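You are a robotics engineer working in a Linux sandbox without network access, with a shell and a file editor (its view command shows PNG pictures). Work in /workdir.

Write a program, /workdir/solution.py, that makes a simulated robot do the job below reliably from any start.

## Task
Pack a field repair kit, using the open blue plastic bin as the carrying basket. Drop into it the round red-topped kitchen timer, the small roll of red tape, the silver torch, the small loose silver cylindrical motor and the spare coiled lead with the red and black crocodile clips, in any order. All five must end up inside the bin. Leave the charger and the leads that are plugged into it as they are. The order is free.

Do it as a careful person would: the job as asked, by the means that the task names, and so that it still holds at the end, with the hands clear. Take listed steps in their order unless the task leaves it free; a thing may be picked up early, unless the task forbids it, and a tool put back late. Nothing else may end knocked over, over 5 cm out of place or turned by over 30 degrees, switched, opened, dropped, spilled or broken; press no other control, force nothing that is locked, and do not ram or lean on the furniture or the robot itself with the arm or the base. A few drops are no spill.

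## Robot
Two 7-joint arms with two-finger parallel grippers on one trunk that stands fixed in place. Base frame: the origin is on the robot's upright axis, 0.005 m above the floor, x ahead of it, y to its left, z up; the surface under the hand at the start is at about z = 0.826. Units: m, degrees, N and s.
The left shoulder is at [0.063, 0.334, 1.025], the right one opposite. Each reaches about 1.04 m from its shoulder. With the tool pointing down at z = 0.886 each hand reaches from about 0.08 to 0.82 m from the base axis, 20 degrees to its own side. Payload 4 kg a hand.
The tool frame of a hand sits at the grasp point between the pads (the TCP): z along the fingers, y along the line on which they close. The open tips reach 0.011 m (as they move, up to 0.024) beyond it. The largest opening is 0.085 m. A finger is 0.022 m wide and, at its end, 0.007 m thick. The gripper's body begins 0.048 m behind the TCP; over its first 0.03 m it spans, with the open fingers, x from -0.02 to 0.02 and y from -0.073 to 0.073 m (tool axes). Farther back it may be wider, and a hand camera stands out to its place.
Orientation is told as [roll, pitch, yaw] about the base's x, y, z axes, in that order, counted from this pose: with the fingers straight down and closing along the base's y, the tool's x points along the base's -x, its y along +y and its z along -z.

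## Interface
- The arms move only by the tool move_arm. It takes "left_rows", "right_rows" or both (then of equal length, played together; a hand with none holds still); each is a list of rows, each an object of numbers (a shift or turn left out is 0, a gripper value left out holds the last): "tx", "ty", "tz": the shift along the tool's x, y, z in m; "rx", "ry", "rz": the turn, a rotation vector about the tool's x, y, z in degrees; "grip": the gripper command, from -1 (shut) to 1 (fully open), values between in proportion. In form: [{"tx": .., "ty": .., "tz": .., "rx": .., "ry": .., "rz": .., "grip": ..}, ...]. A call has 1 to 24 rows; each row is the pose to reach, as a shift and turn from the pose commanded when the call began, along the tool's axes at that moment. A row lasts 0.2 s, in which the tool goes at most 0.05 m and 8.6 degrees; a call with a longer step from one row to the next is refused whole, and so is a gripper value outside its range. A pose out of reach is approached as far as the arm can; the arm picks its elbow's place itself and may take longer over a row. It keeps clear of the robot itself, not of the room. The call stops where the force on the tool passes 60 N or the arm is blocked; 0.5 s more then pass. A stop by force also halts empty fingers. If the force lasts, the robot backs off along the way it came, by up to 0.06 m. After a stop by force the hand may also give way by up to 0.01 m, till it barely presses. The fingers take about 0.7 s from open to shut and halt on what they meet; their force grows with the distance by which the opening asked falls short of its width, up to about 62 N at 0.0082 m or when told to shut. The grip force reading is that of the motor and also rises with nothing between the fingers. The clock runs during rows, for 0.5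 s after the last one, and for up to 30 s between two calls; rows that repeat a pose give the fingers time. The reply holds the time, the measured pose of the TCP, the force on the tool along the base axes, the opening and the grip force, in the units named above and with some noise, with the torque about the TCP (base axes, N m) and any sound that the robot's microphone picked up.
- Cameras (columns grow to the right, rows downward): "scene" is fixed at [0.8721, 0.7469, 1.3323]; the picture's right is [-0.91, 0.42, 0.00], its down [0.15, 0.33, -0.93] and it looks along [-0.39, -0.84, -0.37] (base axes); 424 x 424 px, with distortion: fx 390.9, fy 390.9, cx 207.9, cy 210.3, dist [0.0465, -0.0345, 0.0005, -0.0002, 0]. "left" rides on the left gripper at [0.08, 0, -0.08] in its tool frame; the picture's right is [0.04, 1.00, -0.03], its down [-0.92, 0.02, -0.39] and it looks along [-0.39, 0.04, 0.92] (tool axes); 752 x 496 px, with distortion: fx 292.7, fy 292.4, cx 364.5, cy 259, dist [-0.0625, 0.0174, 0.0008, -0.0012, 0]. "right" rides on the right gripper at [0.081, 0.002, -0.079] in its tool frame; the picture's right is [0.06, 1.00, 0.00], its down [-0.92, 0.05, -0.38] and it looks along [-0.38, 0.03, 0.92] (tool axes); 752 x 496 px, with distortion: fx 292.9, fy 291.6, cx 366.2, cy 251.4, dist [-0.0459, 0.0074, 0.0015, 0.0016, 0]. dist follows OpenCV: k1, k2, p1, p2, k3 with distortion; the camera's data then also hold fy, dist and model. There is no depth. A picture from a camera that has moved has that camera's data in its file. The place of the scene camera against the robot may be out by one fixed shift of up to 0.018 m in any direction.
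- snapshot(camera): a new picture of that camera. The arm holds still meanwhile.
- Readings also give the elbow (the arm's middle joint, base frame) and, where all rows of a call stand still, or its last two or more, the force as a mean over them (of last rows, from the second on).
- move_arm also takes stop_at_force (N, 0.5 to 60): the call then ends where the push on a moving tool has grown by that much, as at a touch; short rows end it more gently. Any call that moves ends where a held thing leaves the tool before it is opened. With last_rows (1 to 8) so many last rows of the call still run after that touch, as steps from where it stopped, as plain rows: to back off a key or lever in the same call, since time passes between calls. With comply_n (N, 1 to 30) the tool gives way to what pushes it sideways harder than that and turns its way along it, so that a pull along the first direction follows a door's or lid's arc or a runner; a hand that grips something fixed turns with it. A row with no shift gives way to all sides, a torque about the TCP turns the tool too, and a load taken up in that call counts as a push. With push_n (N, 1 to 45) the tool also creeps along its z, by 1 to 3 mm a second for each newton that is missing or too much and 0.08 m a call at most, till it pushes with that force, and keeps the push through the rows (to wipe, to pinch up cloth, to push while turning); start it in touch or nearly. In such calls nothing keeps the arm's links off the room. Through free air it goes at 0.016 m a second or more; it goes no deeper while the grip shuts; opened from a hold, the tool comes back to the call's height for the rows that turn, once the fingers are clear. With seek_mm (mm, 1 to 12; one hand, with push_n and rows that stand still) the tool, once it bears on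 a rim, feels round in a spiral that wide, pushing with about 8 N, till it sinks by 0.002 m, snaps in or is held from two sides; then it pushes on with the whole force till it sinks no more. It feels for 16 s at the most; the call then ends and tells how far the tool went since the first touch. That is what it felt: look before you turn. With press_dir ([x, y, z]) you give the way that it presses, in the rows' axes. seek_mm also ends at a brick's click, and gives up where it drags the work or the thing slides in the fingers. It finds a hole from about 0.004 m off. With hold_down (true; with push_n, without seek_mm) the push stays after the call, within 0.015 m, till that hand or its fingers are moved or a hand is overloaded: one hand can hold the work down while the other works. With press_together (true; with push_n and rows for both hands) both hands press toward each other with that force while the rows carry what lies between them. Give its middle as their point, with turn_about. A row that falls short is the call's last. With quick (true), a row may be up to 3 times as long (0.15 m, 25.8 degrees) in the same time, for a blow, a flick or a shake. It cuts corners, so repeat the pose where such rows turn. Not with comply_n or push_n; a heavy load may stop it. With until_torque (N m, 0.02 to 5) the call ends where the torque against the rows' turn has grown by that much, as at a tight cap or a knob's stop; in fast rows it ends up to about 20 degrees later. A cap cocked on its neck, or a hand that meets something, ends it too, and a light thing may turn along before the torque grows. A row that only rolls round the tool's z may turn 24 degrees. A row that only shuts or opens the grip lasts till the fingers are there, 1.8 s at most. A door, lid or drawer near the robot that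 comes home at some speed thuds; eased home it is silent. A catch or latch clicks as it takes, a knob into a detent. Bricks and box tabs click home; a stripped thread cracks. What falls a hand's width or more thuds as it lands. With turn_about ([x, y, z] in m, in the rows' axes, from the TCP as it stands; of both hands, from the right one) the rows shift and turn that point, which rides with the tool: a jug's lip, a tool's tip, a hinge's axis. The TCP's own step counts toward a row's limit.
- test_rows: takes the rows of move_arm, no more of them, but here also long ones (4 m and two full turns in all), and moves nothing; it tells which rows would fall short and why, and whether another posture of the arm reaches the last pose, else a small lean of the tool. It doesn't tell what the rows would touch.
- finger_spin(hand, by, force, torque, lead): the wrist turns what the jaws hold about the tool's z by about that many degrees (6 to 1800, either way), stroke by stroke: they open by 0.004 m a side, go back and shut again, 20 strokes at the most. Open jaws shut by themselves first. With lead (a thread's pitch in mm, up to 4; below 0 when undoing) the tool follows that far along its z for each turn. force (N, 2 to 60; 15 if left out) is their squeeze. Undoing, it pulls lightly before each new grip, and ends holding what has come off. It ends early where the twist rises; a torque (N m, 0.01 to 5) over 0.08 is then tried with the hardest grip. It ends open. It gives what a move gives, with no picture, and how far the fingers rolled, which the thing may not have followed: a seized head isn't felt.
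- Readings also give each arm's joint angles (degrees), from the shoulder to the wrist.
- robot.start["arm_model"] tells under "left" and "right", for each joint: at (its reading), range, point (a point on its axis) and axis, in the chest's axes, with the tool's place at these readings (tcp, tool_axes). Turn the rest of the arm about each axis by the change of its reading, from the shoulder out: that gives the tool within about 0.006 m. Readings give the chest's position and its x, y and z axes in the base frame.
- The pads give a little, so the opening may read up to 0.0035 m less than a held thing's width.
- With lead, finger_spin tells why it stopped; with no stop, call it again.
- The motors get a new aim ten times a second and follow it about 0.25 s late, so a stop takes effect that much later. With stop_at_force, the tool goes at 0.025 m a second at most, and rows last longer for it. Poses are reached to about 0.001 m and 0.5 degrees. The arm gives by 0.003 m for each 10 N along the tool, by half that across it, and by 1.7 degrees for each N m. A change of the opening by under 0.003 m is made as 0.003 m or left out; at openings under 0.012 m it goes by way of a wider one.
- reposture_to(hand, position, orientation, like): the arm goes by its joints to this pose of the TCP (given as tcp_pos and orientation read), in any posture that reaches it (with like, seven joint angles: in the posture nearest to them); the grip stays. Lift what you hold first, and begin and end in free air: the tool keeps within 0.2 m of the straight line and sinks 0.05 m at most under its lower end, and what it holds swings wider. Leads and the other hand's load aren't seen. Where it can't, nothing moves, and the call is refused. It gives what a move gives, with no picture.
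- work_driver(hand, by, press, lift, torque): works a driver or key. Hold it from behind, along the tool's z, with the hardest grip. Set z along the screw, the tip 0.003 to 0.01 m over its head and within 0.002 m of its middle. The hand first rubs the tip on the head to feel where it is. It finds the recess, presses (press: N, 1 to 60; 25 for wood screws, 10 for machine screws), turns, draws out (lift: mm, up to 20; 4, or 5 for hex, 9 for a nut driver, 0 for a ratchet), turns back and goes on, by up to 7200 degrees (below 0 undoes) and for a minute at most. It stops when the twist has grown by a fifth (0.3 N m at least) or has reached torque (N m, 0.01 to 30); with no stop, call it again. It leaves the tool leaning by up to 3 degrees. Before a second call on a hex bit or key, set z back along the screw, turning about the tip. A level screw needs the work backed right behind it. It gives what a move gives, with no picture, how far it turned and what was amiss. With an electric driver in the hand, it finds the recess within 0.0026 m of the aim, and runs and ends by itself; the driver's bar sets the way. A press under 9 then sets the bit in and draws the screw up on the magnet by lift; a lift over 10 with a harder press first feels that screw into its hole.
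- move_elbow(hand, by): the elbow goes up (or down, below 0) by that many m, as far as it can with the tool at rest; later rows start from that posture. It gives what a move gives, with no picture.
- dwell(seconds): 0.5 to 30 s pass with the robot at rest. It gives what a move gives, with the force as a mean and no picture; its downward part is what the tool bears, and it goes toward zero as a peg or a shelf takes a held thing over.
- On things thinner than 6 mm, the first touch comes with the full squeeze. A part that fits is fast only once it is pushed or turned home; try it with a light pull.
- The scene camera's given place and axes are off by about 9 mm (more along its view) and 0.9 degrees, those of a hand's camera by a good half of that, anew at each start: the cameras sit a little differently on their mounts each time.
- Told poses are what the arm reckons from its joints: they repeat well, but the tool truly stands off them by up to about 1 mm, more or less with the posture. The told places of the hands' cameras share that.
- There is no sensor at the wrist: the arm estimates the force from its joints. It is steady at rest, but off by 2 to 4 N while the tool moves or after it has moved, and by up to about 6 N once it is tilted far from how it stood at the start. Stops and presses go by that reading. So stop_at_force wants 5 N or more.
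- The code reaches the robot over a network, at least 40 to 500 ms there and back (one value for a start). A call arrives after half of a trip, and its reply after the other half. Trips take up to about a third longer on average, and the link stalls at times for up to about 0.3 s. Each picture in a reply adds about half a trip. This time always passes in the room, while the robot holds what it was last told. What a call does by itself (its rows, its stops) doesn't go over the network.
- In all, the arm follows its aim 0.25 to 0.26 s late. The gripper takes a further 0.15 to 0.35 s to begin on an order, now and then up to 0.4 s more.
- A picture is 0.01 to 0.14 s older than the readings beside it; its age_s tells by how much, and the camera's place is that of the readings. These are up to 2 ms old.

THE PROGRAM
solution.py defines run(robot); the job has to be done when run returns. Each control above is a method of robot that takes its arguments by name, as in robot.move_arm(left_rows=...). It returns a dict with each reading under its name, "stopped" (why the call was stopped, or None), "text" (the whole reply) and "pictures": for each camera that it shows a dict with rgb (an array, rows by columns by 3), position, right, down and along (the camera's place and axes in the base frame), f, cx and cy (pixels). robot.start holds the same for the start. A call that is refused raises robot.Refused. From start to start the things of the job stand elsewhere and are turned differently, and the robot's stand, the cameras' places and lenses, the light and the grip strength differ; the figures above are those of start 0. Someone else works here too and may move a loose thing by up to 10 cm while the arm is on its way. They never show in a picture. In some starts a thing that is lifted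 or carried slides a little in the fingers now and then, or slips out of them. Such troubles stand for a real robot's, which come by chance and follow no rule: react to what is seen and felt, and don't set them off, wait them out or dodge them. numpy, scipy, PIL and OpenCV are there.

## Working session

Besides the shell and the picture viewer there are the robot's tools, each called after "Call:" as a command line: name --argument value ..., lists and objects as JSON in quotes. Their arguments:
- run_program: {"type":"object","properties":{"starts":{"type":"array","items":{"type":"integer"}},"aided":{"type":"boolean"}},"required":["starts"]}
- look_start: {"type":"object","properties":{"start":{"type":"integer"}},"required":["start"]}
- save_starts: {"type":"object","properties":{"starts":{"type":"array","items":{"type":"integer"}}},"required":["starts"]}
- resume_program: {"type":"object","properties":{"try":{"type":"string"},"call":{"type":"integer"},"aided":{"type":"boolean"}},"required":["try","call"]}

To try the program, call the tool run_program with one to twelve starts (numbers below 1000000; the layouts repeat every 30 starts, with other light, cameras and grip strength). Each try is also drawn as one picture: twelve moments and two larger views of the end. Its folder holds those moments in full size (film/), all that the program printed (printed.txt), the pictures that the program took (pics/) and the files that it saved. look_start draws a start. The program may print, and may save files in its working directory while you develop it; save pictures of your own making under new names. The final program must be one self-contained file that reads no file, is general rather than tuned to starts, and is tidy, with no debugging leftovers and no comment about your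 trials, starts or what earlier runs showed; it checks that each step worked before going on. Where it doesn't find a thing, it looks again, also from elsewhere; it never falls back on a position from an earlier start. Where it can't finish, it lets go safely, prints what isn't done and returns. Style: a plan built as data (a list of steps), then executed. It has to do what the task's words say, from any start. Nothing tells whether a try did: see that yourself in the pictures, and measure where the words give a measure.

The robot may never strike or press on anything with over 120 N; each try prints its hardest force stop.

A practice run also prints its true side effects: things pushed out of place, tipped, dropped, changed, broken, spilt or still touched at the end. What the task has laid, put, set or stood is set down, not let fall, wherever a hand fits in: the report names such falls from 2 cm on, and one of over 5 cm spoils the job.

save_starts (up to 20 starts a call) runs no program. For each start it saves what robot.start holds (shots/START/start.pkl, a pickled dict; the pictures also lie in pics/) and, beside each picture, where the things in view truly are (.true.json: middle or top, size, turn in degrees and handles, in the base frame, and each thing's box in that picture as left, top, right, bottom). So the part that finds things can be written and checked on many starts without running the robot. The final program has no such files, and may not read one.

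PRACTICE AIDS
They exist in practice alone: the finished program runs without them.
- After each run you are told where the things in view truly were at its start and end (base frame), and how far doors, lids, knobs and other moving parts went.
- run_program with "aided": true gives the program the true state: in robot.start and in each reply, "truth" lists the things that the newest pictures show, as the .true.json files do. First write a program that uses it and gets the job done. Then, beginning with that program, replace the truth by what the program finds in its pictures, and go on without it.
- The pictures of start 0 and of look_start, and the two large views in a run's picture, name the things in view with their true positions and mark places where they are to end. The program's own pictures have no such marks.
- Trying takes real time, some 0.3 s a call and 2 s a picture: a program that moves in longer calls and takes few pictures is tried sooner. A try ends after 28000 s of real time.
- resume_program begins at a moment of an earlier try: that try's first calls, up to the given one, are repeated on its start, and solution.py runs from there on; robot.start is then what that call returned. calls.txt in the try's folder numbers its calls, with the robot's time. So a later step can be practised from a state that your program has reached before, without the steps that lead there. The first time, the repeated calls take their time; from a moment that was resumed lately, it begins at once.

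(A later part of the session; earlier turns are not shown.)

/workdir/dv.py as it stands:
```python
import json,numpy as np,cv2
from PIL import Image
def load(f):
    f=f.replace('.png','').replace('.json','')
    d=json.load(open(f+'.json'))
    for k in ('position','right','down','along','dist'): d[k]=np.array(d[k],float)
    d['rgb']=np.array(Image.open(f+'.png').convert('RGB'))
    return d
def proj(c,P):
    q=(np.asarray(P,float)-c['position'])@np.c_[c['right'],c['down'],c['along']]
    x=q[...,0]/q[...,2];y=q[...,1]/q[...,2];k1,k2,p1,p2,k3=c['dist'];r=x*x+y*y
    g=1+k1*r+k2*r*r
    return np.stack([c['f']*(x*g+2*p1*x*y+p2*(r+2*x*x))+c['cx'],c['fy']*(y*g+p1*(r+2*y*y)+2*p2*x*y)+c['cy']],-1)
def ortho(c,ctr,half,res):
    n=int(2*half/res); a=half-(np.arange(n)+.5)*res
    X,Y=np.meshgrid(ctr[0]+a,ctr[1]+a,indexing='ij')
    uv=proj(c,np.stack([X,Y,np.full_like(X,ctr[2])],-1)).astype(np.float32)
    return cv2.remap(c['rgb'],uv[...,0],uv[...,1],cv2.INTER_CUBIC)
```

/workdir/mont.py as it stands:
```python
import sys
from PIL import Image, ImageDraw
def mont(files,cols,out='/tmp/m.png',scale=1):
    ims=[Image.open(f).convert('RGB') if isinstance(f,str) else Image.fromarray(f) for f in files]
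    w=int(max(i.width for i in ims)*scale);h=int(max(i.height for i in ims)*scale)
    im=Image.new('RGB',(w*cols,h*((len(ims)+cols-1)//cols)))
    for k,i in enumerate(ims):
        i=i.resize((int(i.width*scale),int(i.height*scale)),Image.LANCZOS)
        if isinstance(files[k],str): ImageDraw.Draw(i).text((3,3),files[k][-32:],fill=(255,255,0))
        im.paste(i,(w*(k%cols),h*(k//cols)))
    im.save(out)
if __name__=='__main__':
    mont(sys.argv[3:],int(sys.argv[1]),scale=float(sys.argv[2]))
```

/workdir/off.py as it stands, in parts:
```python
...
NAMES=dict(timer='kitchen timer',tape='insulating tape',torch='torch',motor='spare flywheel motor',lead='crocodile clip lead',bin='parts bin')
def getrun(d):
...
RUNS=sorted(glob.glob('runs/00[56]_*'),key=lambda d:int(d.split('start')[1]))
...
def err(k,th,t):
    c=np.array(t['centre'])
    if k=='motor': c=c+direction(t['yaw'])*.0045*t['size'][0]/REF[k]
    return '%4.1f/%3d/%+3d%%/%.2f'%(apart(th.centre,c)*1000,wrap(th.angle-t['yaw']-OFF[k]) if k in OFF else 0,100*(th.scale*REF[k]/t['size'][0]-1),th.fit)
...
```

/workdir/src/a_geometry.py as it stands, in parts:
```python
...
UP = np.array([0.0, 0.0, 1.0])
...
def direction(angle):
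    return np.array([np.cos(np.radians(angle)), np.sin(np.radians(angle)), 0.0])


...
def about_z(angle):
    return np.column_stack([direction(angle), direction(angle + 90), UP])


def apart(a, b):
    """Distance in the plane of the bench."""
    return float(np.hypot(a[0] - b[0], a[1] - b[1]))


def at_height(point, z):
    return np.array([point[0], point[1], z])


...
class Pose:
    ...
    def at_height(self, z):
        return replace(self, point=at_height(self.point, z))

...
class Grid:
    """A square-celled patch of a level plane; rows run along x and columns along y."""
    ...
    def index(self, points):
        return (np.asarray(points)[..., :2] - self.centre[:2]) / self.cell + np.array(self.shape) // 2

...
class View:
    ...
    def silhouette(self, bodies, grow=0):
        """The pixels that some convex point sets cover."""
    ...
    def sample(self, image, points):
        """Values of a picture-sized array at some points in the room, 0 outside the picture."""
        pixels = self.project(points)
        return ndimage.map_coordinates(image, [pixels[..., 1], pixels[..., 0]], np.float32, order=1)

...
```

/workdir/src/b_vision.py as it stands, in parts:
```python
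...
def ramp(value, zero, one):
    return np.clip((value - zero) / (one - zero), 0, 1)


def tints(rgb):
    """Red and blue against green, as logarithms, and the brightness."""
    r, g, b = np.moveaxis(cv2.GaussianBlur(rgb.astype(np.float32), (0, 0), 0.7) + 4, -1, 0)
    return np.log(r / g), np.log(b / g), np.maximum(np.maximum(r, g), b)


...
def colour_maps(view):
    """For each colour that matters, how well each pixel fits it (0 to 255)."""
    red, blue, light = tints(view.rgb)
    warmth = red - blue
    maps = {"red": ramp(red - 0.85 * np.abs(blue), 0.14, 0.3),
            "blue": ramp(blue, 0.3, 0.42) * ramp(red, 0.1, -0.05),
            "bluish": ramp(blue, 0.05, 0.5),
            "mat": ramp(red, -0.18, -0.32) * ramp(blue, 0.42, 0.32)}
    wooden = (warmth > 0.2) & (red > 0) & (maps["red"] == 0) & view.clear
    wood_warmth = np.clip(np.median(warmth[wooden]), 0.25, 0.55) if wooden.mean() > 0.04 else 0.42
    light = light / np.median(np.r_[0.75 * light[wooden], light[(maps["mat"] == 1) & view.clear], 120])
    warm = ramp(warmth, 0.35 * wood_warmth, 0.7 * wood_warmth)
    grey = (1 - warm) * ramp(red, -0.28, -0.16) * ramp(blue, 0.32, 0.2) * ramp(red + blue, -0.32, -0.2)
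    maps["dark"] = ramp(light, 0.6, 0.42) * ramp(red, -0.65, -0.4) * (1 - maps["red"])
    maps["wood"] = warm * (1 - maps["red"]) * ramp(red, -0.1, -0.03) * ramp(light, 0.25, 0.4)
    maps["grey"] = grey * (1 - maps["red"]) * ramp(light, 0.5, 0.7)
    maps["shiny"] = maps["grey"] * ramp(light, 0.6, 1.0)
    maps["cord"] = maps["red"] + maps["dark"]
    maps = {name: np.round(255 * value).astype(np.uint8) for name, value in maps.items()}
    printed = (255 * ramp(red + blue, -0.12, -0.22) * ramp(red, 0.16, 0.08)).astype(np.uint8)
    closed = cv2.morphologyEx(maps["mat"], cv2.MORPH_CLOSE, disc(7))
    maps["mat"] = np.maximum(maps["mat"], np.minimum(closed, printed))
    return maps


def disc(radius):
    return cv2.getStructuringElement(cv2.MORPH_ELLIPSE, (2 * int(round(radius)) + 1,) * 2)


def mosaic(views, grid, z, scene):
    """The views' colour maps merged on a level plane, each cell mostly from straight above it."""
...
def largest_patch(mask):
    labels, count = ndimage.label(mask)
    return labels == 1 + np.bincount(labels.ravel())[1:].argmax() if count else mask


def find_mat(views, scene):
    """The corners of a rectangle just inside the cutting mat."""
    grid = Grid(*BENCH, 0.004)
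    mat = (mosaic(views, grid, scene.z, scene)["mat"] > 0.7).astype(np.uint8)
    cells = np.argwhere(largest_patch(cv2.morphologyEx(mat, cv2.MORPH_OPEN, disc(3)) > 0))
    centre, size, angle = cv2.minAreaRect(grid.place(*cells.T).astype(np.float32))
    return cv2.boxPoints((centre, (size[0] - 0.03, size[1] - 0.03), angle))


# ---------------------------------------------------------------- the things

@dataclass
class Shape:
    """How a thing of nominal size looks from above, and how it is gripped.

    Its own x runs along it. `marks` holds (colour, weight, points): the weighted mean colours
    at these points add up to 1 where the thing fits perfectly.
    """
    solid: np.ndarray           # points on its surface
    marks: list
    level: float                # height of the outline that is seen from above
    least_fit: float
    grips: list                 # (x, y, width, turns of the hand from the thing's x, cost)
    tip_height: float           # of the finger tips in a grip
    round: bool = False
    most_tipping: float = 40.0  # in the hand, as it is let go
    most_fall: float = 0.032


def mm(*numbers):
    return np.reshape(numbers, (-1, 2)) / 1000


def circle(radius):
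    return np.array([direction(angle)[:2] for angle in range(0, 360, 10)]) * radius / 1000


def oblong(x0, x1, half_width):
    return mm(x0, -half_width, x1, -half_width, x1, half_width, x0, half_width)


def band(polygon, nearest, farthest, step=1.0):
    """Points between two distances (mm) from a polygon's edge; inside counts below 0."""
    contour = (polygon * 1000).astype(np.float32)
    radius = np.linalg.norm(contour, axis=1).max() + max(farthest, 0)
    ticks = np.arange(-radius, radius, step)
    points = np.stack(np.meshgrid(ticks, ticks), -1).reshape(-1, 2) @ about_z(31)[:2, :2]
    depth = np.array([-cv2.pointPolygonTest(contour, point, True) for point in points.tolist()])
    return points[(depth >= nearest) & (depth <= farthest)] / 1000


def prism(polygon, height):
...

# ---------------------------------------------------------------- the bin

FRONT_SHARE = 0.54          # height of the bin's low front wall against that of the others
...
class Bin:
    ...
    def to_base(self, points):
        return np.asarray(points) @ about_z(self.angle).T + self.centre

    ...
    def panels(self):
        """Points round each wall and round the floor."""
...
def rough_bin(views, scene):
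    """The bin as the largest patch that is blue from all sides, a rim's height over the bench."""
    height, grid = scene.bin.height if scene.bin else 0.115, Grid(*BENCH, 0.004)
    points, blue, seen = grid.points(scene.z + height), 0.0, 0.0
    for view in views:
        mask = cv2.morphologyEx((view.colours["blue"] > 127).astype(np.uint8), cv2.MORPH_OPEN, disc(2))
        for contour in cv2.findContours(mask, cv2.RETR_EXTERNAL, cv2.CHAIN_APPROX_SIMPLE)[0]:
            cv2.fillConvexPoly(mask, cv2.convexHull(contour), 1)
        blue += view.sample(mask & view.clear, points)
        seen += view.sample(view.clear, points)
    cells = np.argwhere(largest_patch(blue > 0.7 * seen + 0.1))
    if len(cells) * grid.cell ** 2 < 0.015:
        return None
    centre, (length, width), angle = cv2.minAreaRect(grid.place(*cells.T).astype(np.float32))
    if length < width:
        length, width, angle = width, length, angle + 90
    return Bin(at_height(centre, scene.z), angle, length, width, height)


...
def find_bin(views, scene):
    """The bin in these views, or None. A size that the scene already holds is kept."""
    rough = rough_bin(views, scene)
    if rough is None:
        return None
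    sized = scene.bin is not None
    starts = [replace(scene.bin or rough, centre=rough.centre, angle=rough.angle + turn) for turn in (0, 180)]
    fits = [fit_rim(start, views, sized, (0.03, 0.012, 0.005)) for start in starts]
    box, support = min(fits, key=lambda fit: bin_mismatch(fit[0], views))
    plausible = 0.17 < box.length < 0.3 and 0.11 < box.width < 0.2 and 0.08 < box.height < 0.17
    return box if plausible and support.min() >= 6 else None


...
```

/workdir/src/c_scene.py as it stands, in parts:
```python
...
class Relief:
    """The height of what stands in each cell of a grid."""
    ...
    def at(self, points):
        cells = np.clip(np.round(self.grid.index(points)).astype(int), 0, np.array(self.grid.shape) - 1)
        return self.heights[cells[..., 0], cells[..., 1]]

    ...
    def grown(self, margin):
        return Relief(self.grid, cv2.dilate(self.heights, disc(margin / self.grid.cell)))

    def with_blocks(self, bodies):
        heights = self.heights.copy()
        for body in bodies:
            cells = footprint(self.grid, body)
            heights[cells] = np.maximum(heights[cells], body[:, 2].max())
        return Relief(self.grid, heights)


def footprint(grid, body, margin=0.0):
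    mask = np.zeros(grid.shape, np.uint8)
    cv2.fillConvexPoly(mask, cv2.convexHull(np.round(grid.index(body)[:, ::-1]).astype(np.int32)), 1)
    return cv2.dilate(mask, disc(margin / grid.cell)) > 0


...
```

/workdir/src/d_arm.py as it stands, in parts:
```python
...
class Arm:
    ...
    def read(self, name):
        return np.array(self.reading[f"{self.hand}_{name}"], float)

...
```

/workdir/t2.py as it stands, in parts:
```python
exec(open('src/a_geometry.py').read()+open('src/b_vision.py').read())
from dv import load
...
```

View /tmp/m.png

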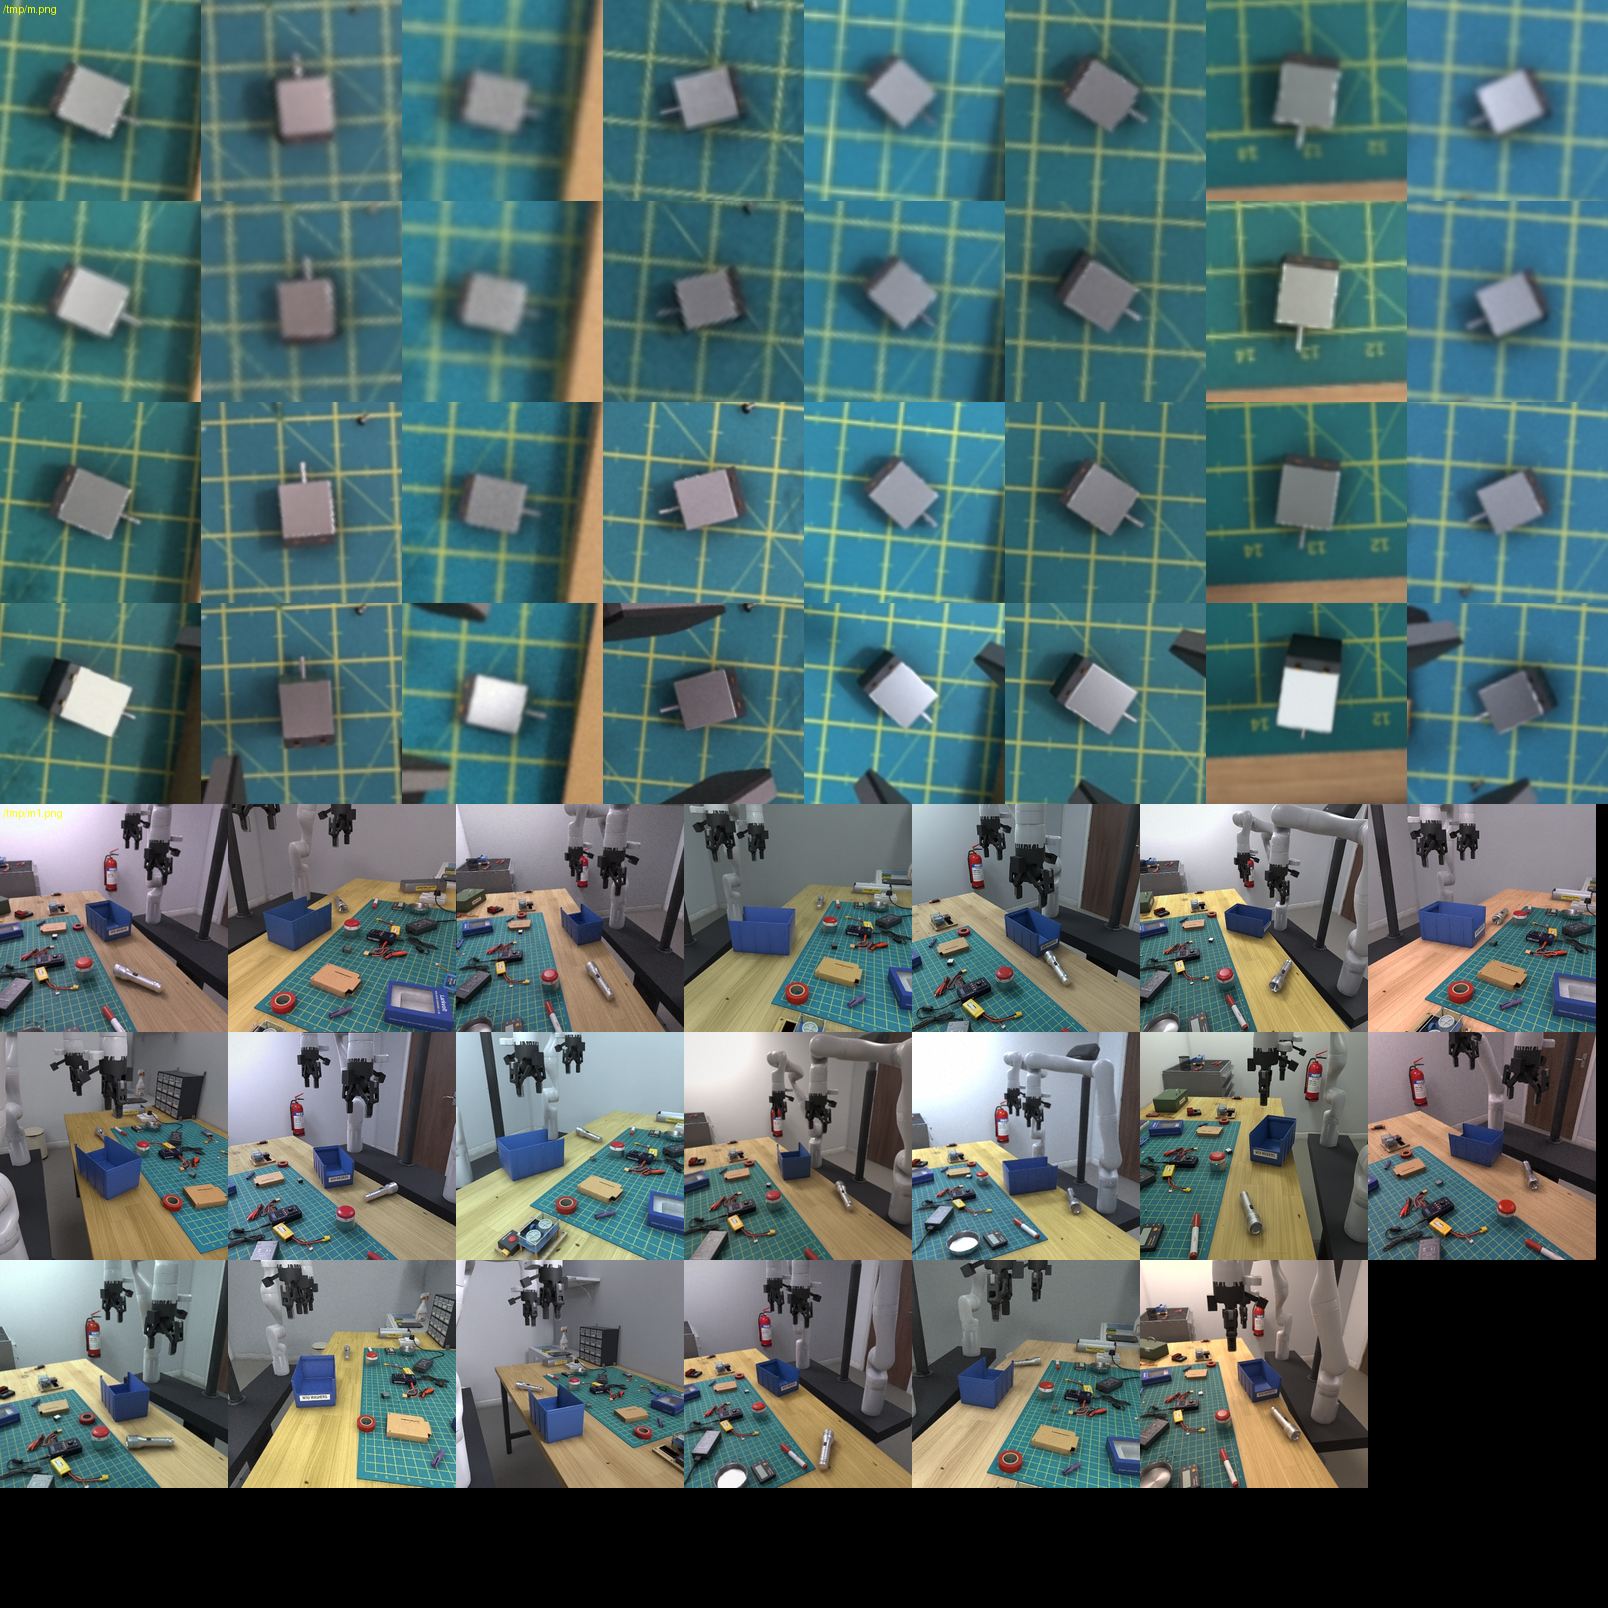

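```bash
cd /workdir && python - <<'E'
s=open('src/b_vision.py').read()
s=s.replace('''    maps["dark"] = ramp(light, 0.6''','''    maps["red"] *= ramp(light, 0.28, 0.48)
    maps["dark"] = ramp(light, 0.6''')
a=s.index("# ---------------------------------------------------------------- the things")
b=s.index("# ---------------------------------------------------------------- the bin")
s=s[:a]+'''# ---------------------------------------------------------------- the things

@dataclass
class Shape:
    """How a thing of nominal size looks from above, and how it is handled.

    Its own x runs along it. `marks` holds (colour, weight, points): the weighted mean colours
    at these points add up to 1 where the thing fits perfectly.
    """
    solid: np.ndarray               # points on its surface
    marks: list
    level: float                    # height of the outline that is seen from above
    least_fit: float
    grips: list                     # (x, y, width, turns of the hand from the thing's x, cost)
    tip_height: float = 0.002       # of the finger tips in a grip
    colours: tuple = ()             # those that it shows on any face
    surround: np.ndarray = None     # points that a larger thing with a similar part would cover
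    round: bool = False
    most_tipping: float = 35.0      # as it is let go
    most_fall: float = 0.03


def mm(*numbers):
    return np.reshape(numbers, (-1, 2)) / 1000


def circle(radius):
    return np.array([direction(angle)[:2] for angle in range(0, 360, 10)]) * radius / 1000


def oblong(x0, x1, half_width):
    return mm(x0, -half_width, x1, -half_width, x1, half_width, x0, half_width)


def band(polygon, nearest, farthest, step=1.0):
    """Points between two distances (mm) from a polygon's edge; inside counts below 0."""
    contour = (polygon * 1000).astype(np.float32)
    radius = np.linalg.norm(contour, axis=1).max() + max(farthest, 0)
    ticks = np.arange(-radius, radius, step)
    points = np.stack(np.meshgrid(ticks, ticks), -1).reshape(-1, 2) @ about_z(31)[:2, :2]
    depth = np.array([-cv2.pointPolygonTest(contour, point, True) for point in points.tolist()])
    return points[(depth >= nearest) & (depth <= farthest)] / 1000


def prism(polygon, height):
    """Points on the foot and the top of an upright prism."""
    face = np.vstack([np.linspace(a, b, int(np.linalg.norm(b - a) / 0.008) + 1, endpoint=False)
                      for a, b in zip(polygon, np.roll(polygon, 1, axis=0))] + [band(polygon, -99, -3, 7)])
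    return np.vstack([np.column_stack([face, np.full(len(face), z)]) for z in (0, height)])


def timer_shape():
    top = circle(31.5)
    marks = [("red", 0.5, band(top, -99, -14, 3)), ("red", 0.5, band(top, -6, 0)), ("red", -0.6, band(top, 0, 7))]
    return Shape(prism(top, 0.063), marks, level=0.05, least_fit=0.82, grips=[(0, 0, 0.063, ANY_TURN, 0)],
                 tip_height=0.018, colours=("red", "grey"), round=True, most_tipping=12, most_fall=0.012)


def tape_shape():
    roll = circle(30.5)
    marks = [("red", 1.0, band(roll, -9, 0)), ("red", -0.8, band(roll, 0, 7)), ("red", -0.8, band(roll, -99, -12, 3))]
    return Shape(prism(roll, 0.019), marks, level=0.017, least_fit=0.7, grips=[(0, 0, 0.06, ANY_TURN, 0)],
                 colours=("red",), round=True)


def torch_shape():
    side = mm(-89, 15, 22, 15, 48, 23.5, 89, 23.5)
    body = np.vstack([side, side[::-1] * [1, -1]])
    gleam = body * [1, 0.85]
    marks = [("shiny", 0.3, band(gleam, -99, 0, 2)), ("grey", 0.4, band(gleam, -7, 0, 1.5)),
             ("shiny", -0.6, band(gleam, 0, 7, 1.5)), ("bench", 0.25, band(body, 3, 14, 3)),
             ("dark", 0.05, band(oblong(-2, 17, 6), -99, 0))]
    solid = np.vstack([np.column_stack([np.full(12, x), circle(1000 * np.interp(x, *side.T))[::3]])
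                       + (0.019 + 0.05 * x) * UP for x in np.linspace(-0.089, 0.089, 23)])
    grips = [(x, 0, 0.031, (0, 180), cost) for x, cost in ((0.004, 0), (-0.012, 1), (-0.028, 3), (-0.048, 8))]
    return Shape(solid, marks, level=0.025, least_fit=0.62, grips=grips, colours=("grey",))


def motor_shape():
    can, body = oblong(-13.5, 9.5, 11), oblong(-13.5, 13.5, 11)
    marks = [("grey", 0.6, band(can, -99, 0, 0.7)), ("grey", -0.5, band(can, 0, 4, 0.7)),
             ("bench", 0.3, band(body, 4, 10)), ("grey", 0.1, band(oblong(-21, -14.5, 1), -99, 0, 0.5)),
             ("bench", -0.1, band(oblong(10, 13, 10), -99, 0, 0.7))]
    grips = [(0, 0, 0.022, (0, 180), 0), (-0.0045, 0, 0.036, (90, 270), 12)]
    return Shape(np.vstack([prism(body, 0.016), [-0.0225, 0, 0.008]]), marks, level=0.016, least_fit=0.7,
                 grips=grips, colours=("grey", "dark"), surround=band(body, 6, 14, 2))


def lead_shape(side):
    """The hank with its clips at the wide end; `side` is -1 when it lies on its back."""
    hank = [1, side] * mm(-48, 2, -46, 7, -30, 11, -14, 13, 15, 17, 28, 19.5, 35, 17, 38, 8, 42, -2, 42, -10,
                          36, -14, 20, -15.5, 8, -14, -2, -9, -13, -3, -22, -5, -36, -9, -43, -8, -46, -4)
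    clip = [1, side] * mm(-12, 0, -12, 6, 36, 7.5, 34, 3, 42, -2, 42, -10, 20, -10.5, 5, -7.5)
    marks = [("cord", 0.6, band(hank, -99, 0, 1.2)), ("cord", -0.5, band(hank, 0, 6, 1.2)),
             ("red", 0.25, band(clip, -99, 0)), ("dark", 0.15, band(hank, -4, 0))]
    grips = [(x, 0.002 * side, 0.036, (0, 180), cost) for x, cost in ((0.027, 0), (0.032, 1.5), (0.022, 2))]
    grips += [(0.026, 0.002 * side, 0.038, (-20, 20, 160, 200), 10),
              (-0.032, 0.001 * side, 0.021, (10 * side, 180 + 10 * side), 8)]
    return Shape(prism(hank, 0.017), marks, level=0.011, least_fit=0.66, grips=grips, tip_height=-0.002,
                 colours=("cord",), surround=band(hank, 5, 14, 2))


def lump_shape(length, width, height):
    """A thing that lies on an unusual face, as a plain block."""
    outline = oblong(-500 * length, 500 * length, 500 * width)
    core = band(0.6 * outline, -99, 0)
    return Shape(prism(outline, height), [("seen", 1, core), ("bench", -1, core)], level=0.7 * height, least_fit=0.8,
                 grips=[(0, 0, width, (0, 180), 0)] + [(0, 0, length, (90, 270), 12)] * bool(length < 0.074),
                 tip_height=max(height - max(0.026, 0.7 * width), 0))


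ANY_TURN = range(0, 360, 15)
SHAPES = {"torch": [torch_shape()], "timer": [timer_shape()], "tape": [tape_shape()],
          "lead": [lead_shape(1), lead_shape(-1)], "motor": [motor_shape()]}
BENCH = (np.array([0.6, 0.0]), (0.47, 0.75))        # middle and half size of what the arms can work on


@dataclass
class Thing:
    """A shape where it was found on the bench."""
    shape: Shape
    centre: np.ndarray
    angle: float
    scale: float = 1.0
    fit: float = 0.0

    def place(self, points):
        return self.centre[:2] + self.scale * np.asarray(points) @ about_z(self.angle)[:2, :2].T

    @property
    def body(self):
        return self.centre + self.scale * self.shape.solid @ about_z(self.angle).T

    @property
    def size(self):
        return self.scale * np.ptp(self.shape.solid, axis=0)

    @property
    def certainty(self):
        return self.fit - self.shape.least_fit


class Closeup:
    """A fine mosaic round a thing."""

    def __init__(self, thing, views, scene):
        self.grid = Grid(thing.centre, (0.6 * thing.size[0] + 0.035,) * 2, 0.0007)
        self.maps = mosaic(views, self.grid, thing.centre[2] + thing.shape.level, scene)
        bulky = (self.maps["seen"] - self.maps["bench"] > 0.5).astype(np.uint8)
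        self.maps["bulky"] = cv2.morphologyEx(bulky, cv2.MORPH_OPEN, disc(9)).astype(np.float32)

    def mean(self, colour, thing, points):
        return ndimage.map_coordinates(self.maps[colour], self.grid.index(thing.place(points)).T, order=1).mean()

    def fit(self, thing, least_seen=0.7):
        return sum(weight * self.mean(colour, thing, points) / max(self.mean("seen", thing, points), least_seen)
                   for colour, weight, points in thing.shape.marks)


def rough_fits(shape, maps, grid, z):
    """The best few places and angles of a shape in a mosaic."""
    best, best_angle = np.full(grid.shape, -9.0, np.float32), np.zeros(grid.shape)
    radius = int(1.1 * max(np.linalg.norm(points, axis=1).max() for _, _, points in shape.marks) / grid.cell) + 2
    for angle, scale in ([(0, 0.9), (0, 1.0), (0, 1.1)] if shape.round else [(a, 0.96) for a in range(0, 360, 12)]):
        kernels = {}
        for colour, weight, points in shape.marks:
            cells = np.round(scale * points @ about_z(angle)[:2, :2].T / grid.cell).astype(int) + radius
            kernel = kernels.setdefault(colour, np.zeros((2 * radius + 1,) * 2, np.float32))
            np.add.at(kernel, tuple(cells.T), weight / len(points))
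        fit = sum(cv2.filter2D(maps[colour], -1, kernel, borderType=cv2.BORDER_CONSTANT)
                  for colour, kernel in kernels.items())
        best_angle[fit > best] = angle
        best = np.maximum(best, fit)
    peaks = np.argwhere((best == ndimage.maximum_filter(best, radius)) & (best > shape.least_fit - 0.35))
    peaks = sorted(map(tuple, peaks), key=lambda peak: -best[peak])[:5]
    return [Thing(shape, at_height(grid.place(*peak), z), best_angle[peak]) for peak in peaks]


def fine_fit(rough, views, scene):
    closeup, shape = Closeup(rough, views, scene), rough.shape

    def thing_at(x):
        return Thing(shape, rough.centre + at_height(x / 1000, 0), rough.angle + x[2],
                     float(np.clip(1 + x[3] / 100, 0.8, 1.22)))

    def descend(start):
        return optimize.minimize(lambda x: -closeup.fit(thing_at(x)), start, method="Nelder-Mead", options={
            "initial_simplex": start + np.vstack([np.zeros(4), np.diag([3.0, 3, 6, 5])]), "xatol": 0.2, "fatol": 1e-3})

    turns = (0,) if shape.round else (0, 180) if rough.size[0] > 2 * rough.size[1] else (0, 90, 180, 270)
    result = descend(min((descend(np.array([0, 0, turn, -3.0])) for turn in turns), key=lambda r: r.fun).x)
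    thing = thing_at(result.x)
    attached = 0 if shape.surround is None else ramp(closeup.mean("bulky", thing, shape.surround), 0.01, 0.07)
    return replace(thing, fit=-result.fun - 0.1 * attached)


def sightings(kind, views, scene, grid):
    """What looks like a thing of this kind within a grid, best first."""
    maps = mosaic(views, grid, scene.z + SHAPES[kind][0].level, scene)
    found = [fine_fit(rough, views, scene)
             for shape in SHAPES[kind] for rough in rough_fits(shape, maps, grid, scene.z)]
    return sorted(found, key=lambda thing: -thing.certainty)


def strays(kind, views, scene, grid):
    """What is new on the bench and has the colours of this kind and the size of one of its faces."""
    shape = SHAPES[kind][0]
    size = np.ptp(shape.solid, axis=0)
    maps = mosaic(views, grid, scene.z + 0.6 * np.median(size), scene)
    known = scene.obstacles(without=kind).grown(0.004).at(grid.points(0)) > scene.z + 0.004
    new = ((maps["seen"] - maps["bench"] > 0.5) & ~known).astype(np.uint8)
    labels, count = ndimage.label(cv2.morphologyEx(new, cv2.MORPH_OPEN, disc(0.004 / grid.cell)))
    found = []
    for patch in (labels == label for label in range(1, count + 1)):
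        centre, length, width, angle = enclosing_box(grid, patch)
        misfit, face = min((np.abs(np.log((np.array([length, width]) + grid.cell) / face[:2])).max(), face)
                           for face in itertools.permutations(size))
        if misfit < 0.5 and sum(maps[colour][patch].mean() for colour in shape.colours) > 0.6:
            found.append(Thing(lump_shape(*face), at_height(centre, scene.z), angle, fit=0.9 - 0.2 * misfit))
    return sorted(found, key=lambda thing: -thing.certainty)


def still_there(thing, view, scene):
    """False if the view shows the thing's place and the thing isn't at it."""
    closeup = Closeup(thing, [view], scene)
    shifted = [replace(thing, centre=thing.centre + [x, y, 0]) for x, y in itertools.product((-0.003, 0, 0.003), repeat=2)]
    return (closeup.mean("seen", thing, thing.shape.marks[0][2]) < 0.3
            or max(closeup.fit(trial, least_seen=0.05) for trial in shifted) > thing.fit - 0.25)


'''+s[b:]
s=s.replace('''def find_mat(views''','''def enclosing_box(grid, mask):
    """Middle, length, width and angle of the smallest rectangle round some cells."""
    centre, (a, b), angle = cv2.minAreaRect(grid.place(*np.nonzero(mask)).astype(np.float32))
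    return (centre, a, b, angle) if a > b else (centre, b, a, angle + 90)


def find_mat(views''')
s=s.replace('''    cells = np.argwhere(largest_patch(cv2.morphologyEx(mat, cv2.MORPH_OPEN, disc(3)) > 0))
    centre, size, angle = cv2.minAreaRect(grid.place(*cells.T).astype(np.float32))
    return cv2.boxPoints((centre, (size[0] - 0.03, size[1] - 0.03), angle))''','''    centre, length, width, angle = enclosing_box(grid, largest_patch(cv2.morphologyEx(mat, cv2.MORPH_OPEN, disc(3))))
    return cv2.boxPoints((centre, (length - 0.03, width - 0.03), angle))''')
s=s.replace('''    cells = np.argwhere(largest_patch(blue > 0.7 * seen + 0.1))
    if len(cells) * grid.cell ** 2 < 0.015:
        return None
    centre, (length, width), angle = cv2.minAreaRect(grid.place(*cells.T).astype(np.float32))
    if length < width:
        length, width, angle = width, length, angle + 90
''','''    patch = largest_patch(blue > 0.7 * seen + 0.1)
    if patch.sum() * grid.cell ** 2 < 0.015:
        return None
    centre, length, width, angle = enclosing_box(grid, patch)
''')
s=s.replace('''    return box if plausible and support.min() >= 6 else None''','''    pinned = support.reshape(2, 2).max(axis=1).min() >= 10 and support.sum() >= 36 and (sized or support.min() >= 16)
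    return box if plausible and pinned else None''')
s+='''def bin_shifted(box, before, after):
    """Whether blue and bench have changed places round the bin between two pictures of the fixed camera."""
    blue, bench = ([sum(view.colours[name].astype(int) for name in names) > 200 for view in (before, after)]
                   for names in (["blue"], ["mat", "wood"]))
    swapped = ndimage.binary_opening((blue[0] & bench[1]) | (bench[0] & blue[1]), np.ones((2, 2)))
    return swapped[after.silhouette(box.panels(), grow=25)].sum() > 0.012 * after.silhouette(box.panels()).sum() + 10


'''
open('src/b_vision.py','w').write(s)

s=open('src/c_scene.py').read()
a=s.index("@dataclass\nclass Scene")
s=s[:a]+'''@dataclass
class Scene:
    """What is known of the bench."""
    z: float                                        # height of the mat
    mat_corners: np.ndarray = None
    bin: Bin = None
    contents: np.ndarray = None                     # the cells of BIN_GRID that are taken
    clutter: Relief = None
    things: dict = field(default_factory=dict)      # the job's things that lie on the bench

    def obstacles(self, without=None, clutter=None):
        bodies = [thing.body for kind, thing in self.things.items() if kind != without]
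        return (clutter or self.clutter).with_blocks(bodies + [np.vstack(self.bin.panels())])


def heights_by_thickness(taken, cell, steps):
    """Heights for the taken cells; `steps` pairs the least thickness of a patch with the height assumed for it."""
    heights = np.zeros(taken.shape, np.float32)
    for thickness, height in steps:
        heights[cv2.morphologyEx(taken.astype(np.uint8), cv2.MORPH_OPEN, disc(thickness / 2 / cell)) > 0] = height
    return heights


def find_clutter(views, scene, grid):
    """All that is neither bench nor one of the job's things."""
    maps = mosaic(views, grid, scene.z + 0.008, scene)
    taken = maps["seen"] - maps["bench"] > 0.55
    for thing in scene.things.values():
        taken &= ~footprint(grid, thing.body, 0.002 + 4 * thing.size[2] ** 2)
    steps = ((0.0025, 0.008), (0.009, 0.014), (0.014, 0.024), (0.028, 0.036), (0.07, 0.05))
    return Relief(grid, heights_by_thickness(taken, grid.cell, steps) + np.float32(scene.z))


BIN_GRID = Grid(np.zeros(2), (0.34, 0.3), 0.002)    # in the bin's frame


def find_contents(views, box):
    """The cells of the bin's floor that are clearly less blue than the bin."""
    points = BIN_GRID.points(0.025)
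    floor = (np.abs(points[..., :2]) < np.array([box.length, box.width]) / 2 - 0.008).all(axis=-1)
    taken = np.zeros(BIN_GRID.shape, bool)
    for view in views:
        blue, clear = (view.sample(image, box.to_base(points)) for image in (tints(view.rgb)[1], view.clear))
        shown = floor & (clear > 0.99)
        taken |= shown & (blue < 0.65 * np.percentile(np.r_[blue[shown], 0.5], 80))
    return ndimage.binary_opening(ndimage.binary_closing(taken, disc(2)), disc(1))


def bin_relief(box, contents=None):
    """The bin's floor, walls and contents, in its own frame. The back wall has a lip."""
    x, y, _ = np.moveaxis(BIN_GRID.points(0), -1, 0)
    side, front, back = box.width / 2 - np.abs(y), box.length / 2 - x, box.length / 2 + x
    heights = np.full(BIN_GRID.shape, 0.005, np.float32)
    if contents is not None:
        heights += heights_by_thickness(contents, BIN_GRID.cell, ((0, 0.02), (0.02, 0.033), (0.036, 0.047), (0.052, 0.065)))
    heights[(side < 0.007) | (front < 0.008) | (back < 0.01)] = FRONT_SHARE * box.height
    wall = (side < 0.005) | (back < 0.017) | ((front < 0.008) & (side < 0.015))
    heights[wall & (np.minimum(side, np.minimum(front, back)) > -0.003)] = box.height
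    return Relief(BIN_GRID, heights)


'''
open('src/c_scene.py','w').write(s)
E
cat > t6.py <<'E'
exec(open('off.py').read())
from multiprocessing import Pool
cv2.setNumThreads(1)
def one(d):
    V,T=getrun(d);S=V[:20];T=S[-1].T;z=T['kitchen timer']['foot_top_z'][0]
    sc=Scene(z);sc.bin=find_bin(S,sc) or rough_bin(S,sc);sc.mat_corners=find_mat(S,sc);R={};t0=time.time()
    for k in SHAPES:
        f=sightings(k,S,sc,Grid(*BENCH,.002));t=T[NAMES[k]]
        sp=lambda f,t:([g for g in f if apart(g.centre,t['centre'])<.02 and g.shape is SHAPES[k][0]],[g for g in f if apart(g.centre,t['centre'])>.04])
        a,b=sp(f,t);r=dict(s=a[0].fit if a else 0,sf=(b[0].fit,np.round(b[0].centre[:2],2)) if b else (0,0),c=[],cf=[0],e=[],m=[0])
        for v in V[20:]:
            if v.tag in NAMES.values() or 'look_at<locate' in v.tag:
                t=v.T[NAMES[k]];mine=v.tag==NAMES[k] or v.tag.startswith(k)
                if mine and r['c']:continue
                if not mine and (k not in('motor','lead','torch') or 'timer' not in v.tag and 'torch' not in v.tag):continue
                f=sightings(k,[v],sc,Grid(v.place,(.25,.25),.002));a,b=sp(f,t)
                if mine:r['c'].append(a[0].fit if a else 0);r['e'].append(err(k,a[0],t) if a else '');r['m']+=[g.fit for g in f if g.shape is not SHAPES[k][0]]
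                if b:r['cf'].append(b[0].fit)
        R[k]=r
    return R
D=RUNS+sorted(glob.glob('runs/00[78]_start[02]'))
with Pool(2) as p:RR=p.map(one,D)
f=lambda x:' '.join('%2d'%(100*v) for v in x)
for k in SHAPES:
    print(k,'survey',f(R[k]['s'] for R in RR),'\n   false   ',f(R[k]['sf'][0] for R in RR),max((R[k]['sf'] for R in RR),key=lambda x:x[0])[1],'\n   close   ',f(R[k]['c'][0] if R[k]['c'] else -.01 for R in RR),'\n   false   ',f(max(R[k]['cf']) for R in RR),'\n   ',' '.join(e[:-5] for R in RR for e in R[k]['e']))
print(f(max(R['lead']['m']) for R in RR))
E
time python t6.py
```

```text
torch survey 80 80 80 78 77 77 82 73 74 73 71 78 78 76 
   false    63 58 61 53 47 54 63 62 63 64 59 61 56 64 [ 1.06 -0.43] 
   close    84 81 84 80 81 84 83 80 79 82 77 -1 80 80 
   false    37 61 57 54 56 62 55 42 50 56 48 53 57 57 
     5.5/  0/ +3%  4.5/  0/ +0%  3.3/  0/ -1%  3.7/  0/ +0%  4.1/  0/ +1%  2.1/  0/ +0%  6.9/  0/ -2%  3.4/  0/ +0%  3.2/  0/ +1%  2.8/  0/ +0%  3.9/  0/ -6%  4.3/  1/ +0%  3.5/  0/ -2%
timer survey 93 92 93 92 93 94 93 93 92 95 92 94 92 94 
   false    62 63 59 64 67 70 63 66 55 62 62 58 60 64 [ 0.84 -0.61] 
   close    96 97 96 97 97 97 97 97 97 97 96 97 97 97 
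   false     0  0  0  0  0  0  0  0  0  0  0  0  0  0 
     1.0/  0/ +1%  0.5/  0/ +6%  0.3/  0/ +0%  0.5/  0/ +5%  1.2/  0/ +4%  0.4/  0/ +3%  0.3/  0/ +4%  0.7/  0/ +3%  0.8/  0/ +3%  0.5/  0/ +1%  1.3/  0/ +0%  0.4/  0/ +1%  1.5/  0/ +4%  1.1/  0/ +3%
tape survey 78 86 80 77 91 89 91 82 88 89 77 87 89 78 
   false     0  0  0  0  0  0  0  0  0  0  0  0  0  0 0 
   close    94 96 95 96 96 95 95 96 95 95 95 96 95 95 
   false     0  0  0  0  0  0  0  0  0  0  0  0  0  0 
     1.7/  0/ +2%  1.2/  0/ +2%  0.8/  0/ +1%  0.5/  0/ +3%  0.7/  0/ +3%  1.4/  0/ +1%  0.3/  0/ +1%  0.9/  0/ +3%  0.6/  0/ +2%  0.5/  0/ +2%  0.8/  0/ +1%  1.3/  0/ +0%  1.3/  0/ +3%  1.2/  0/ +2%
lead survey 65 70 69 68 74 67 79 68 69 66 69 67 69 65 
   false    54 53 58 50 55 51 52 52 52 52 53 50 56 52 [ 0.8  -0.63] 
   close    77 87 78 80 82 85 84 86 87 83 84 80 81 85 
   false    55 56 64 54 56 70 65 57 44 71 53 60 57 53 
     0.7/  0/ +0%  0.9/  0/ +2%  1.8/  0/ +0%  0.4/  0/ +0%  0.2/  0/ +1%  1.3/  0/ +0%  1.0/  0/ +1%  0.5/  0/ +0%  0.4/  0/ +0%  0.2/  0/ +0%  1.1/  0/ +0%  0.7/  0/ +1%  0.7/  0/ +1%  0.4/  0/ +0%
motor survey 77 78 78 80 82 78 81 80 81 78 78 76 82 79 
   false    64 64 62 64 60 64 59 61 60 62 61 59 63 64 [ 1.01 -0.1 ] 
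   close    87 87 85 89 86 86 91 85 90 87 87 87 89 88 
   false    71 62 62 66 65 71 68 61 52 64 68 64 65 65 
     1.1/  0/ +3%  1.2/  0/ +3%  0.6/ -2/ +1%  0.4/  0/ +4%  1.0/  0/ +0%  1.8/  1/ -1%  0.7/  0/ +0%  0.4/  0/ +1%  0.7/  0/ +0%  0.9/  0/ +0%  0.8/  0/ -1%  0.9/  0/ +3%  1.5/  0/ +2%  1.2/  0/ +1%
57 66 62 60 65 63 63 64 67 64 65 61 55 64
real	4m13.753s
user	7m5.562s
sys	0m12.485s
```

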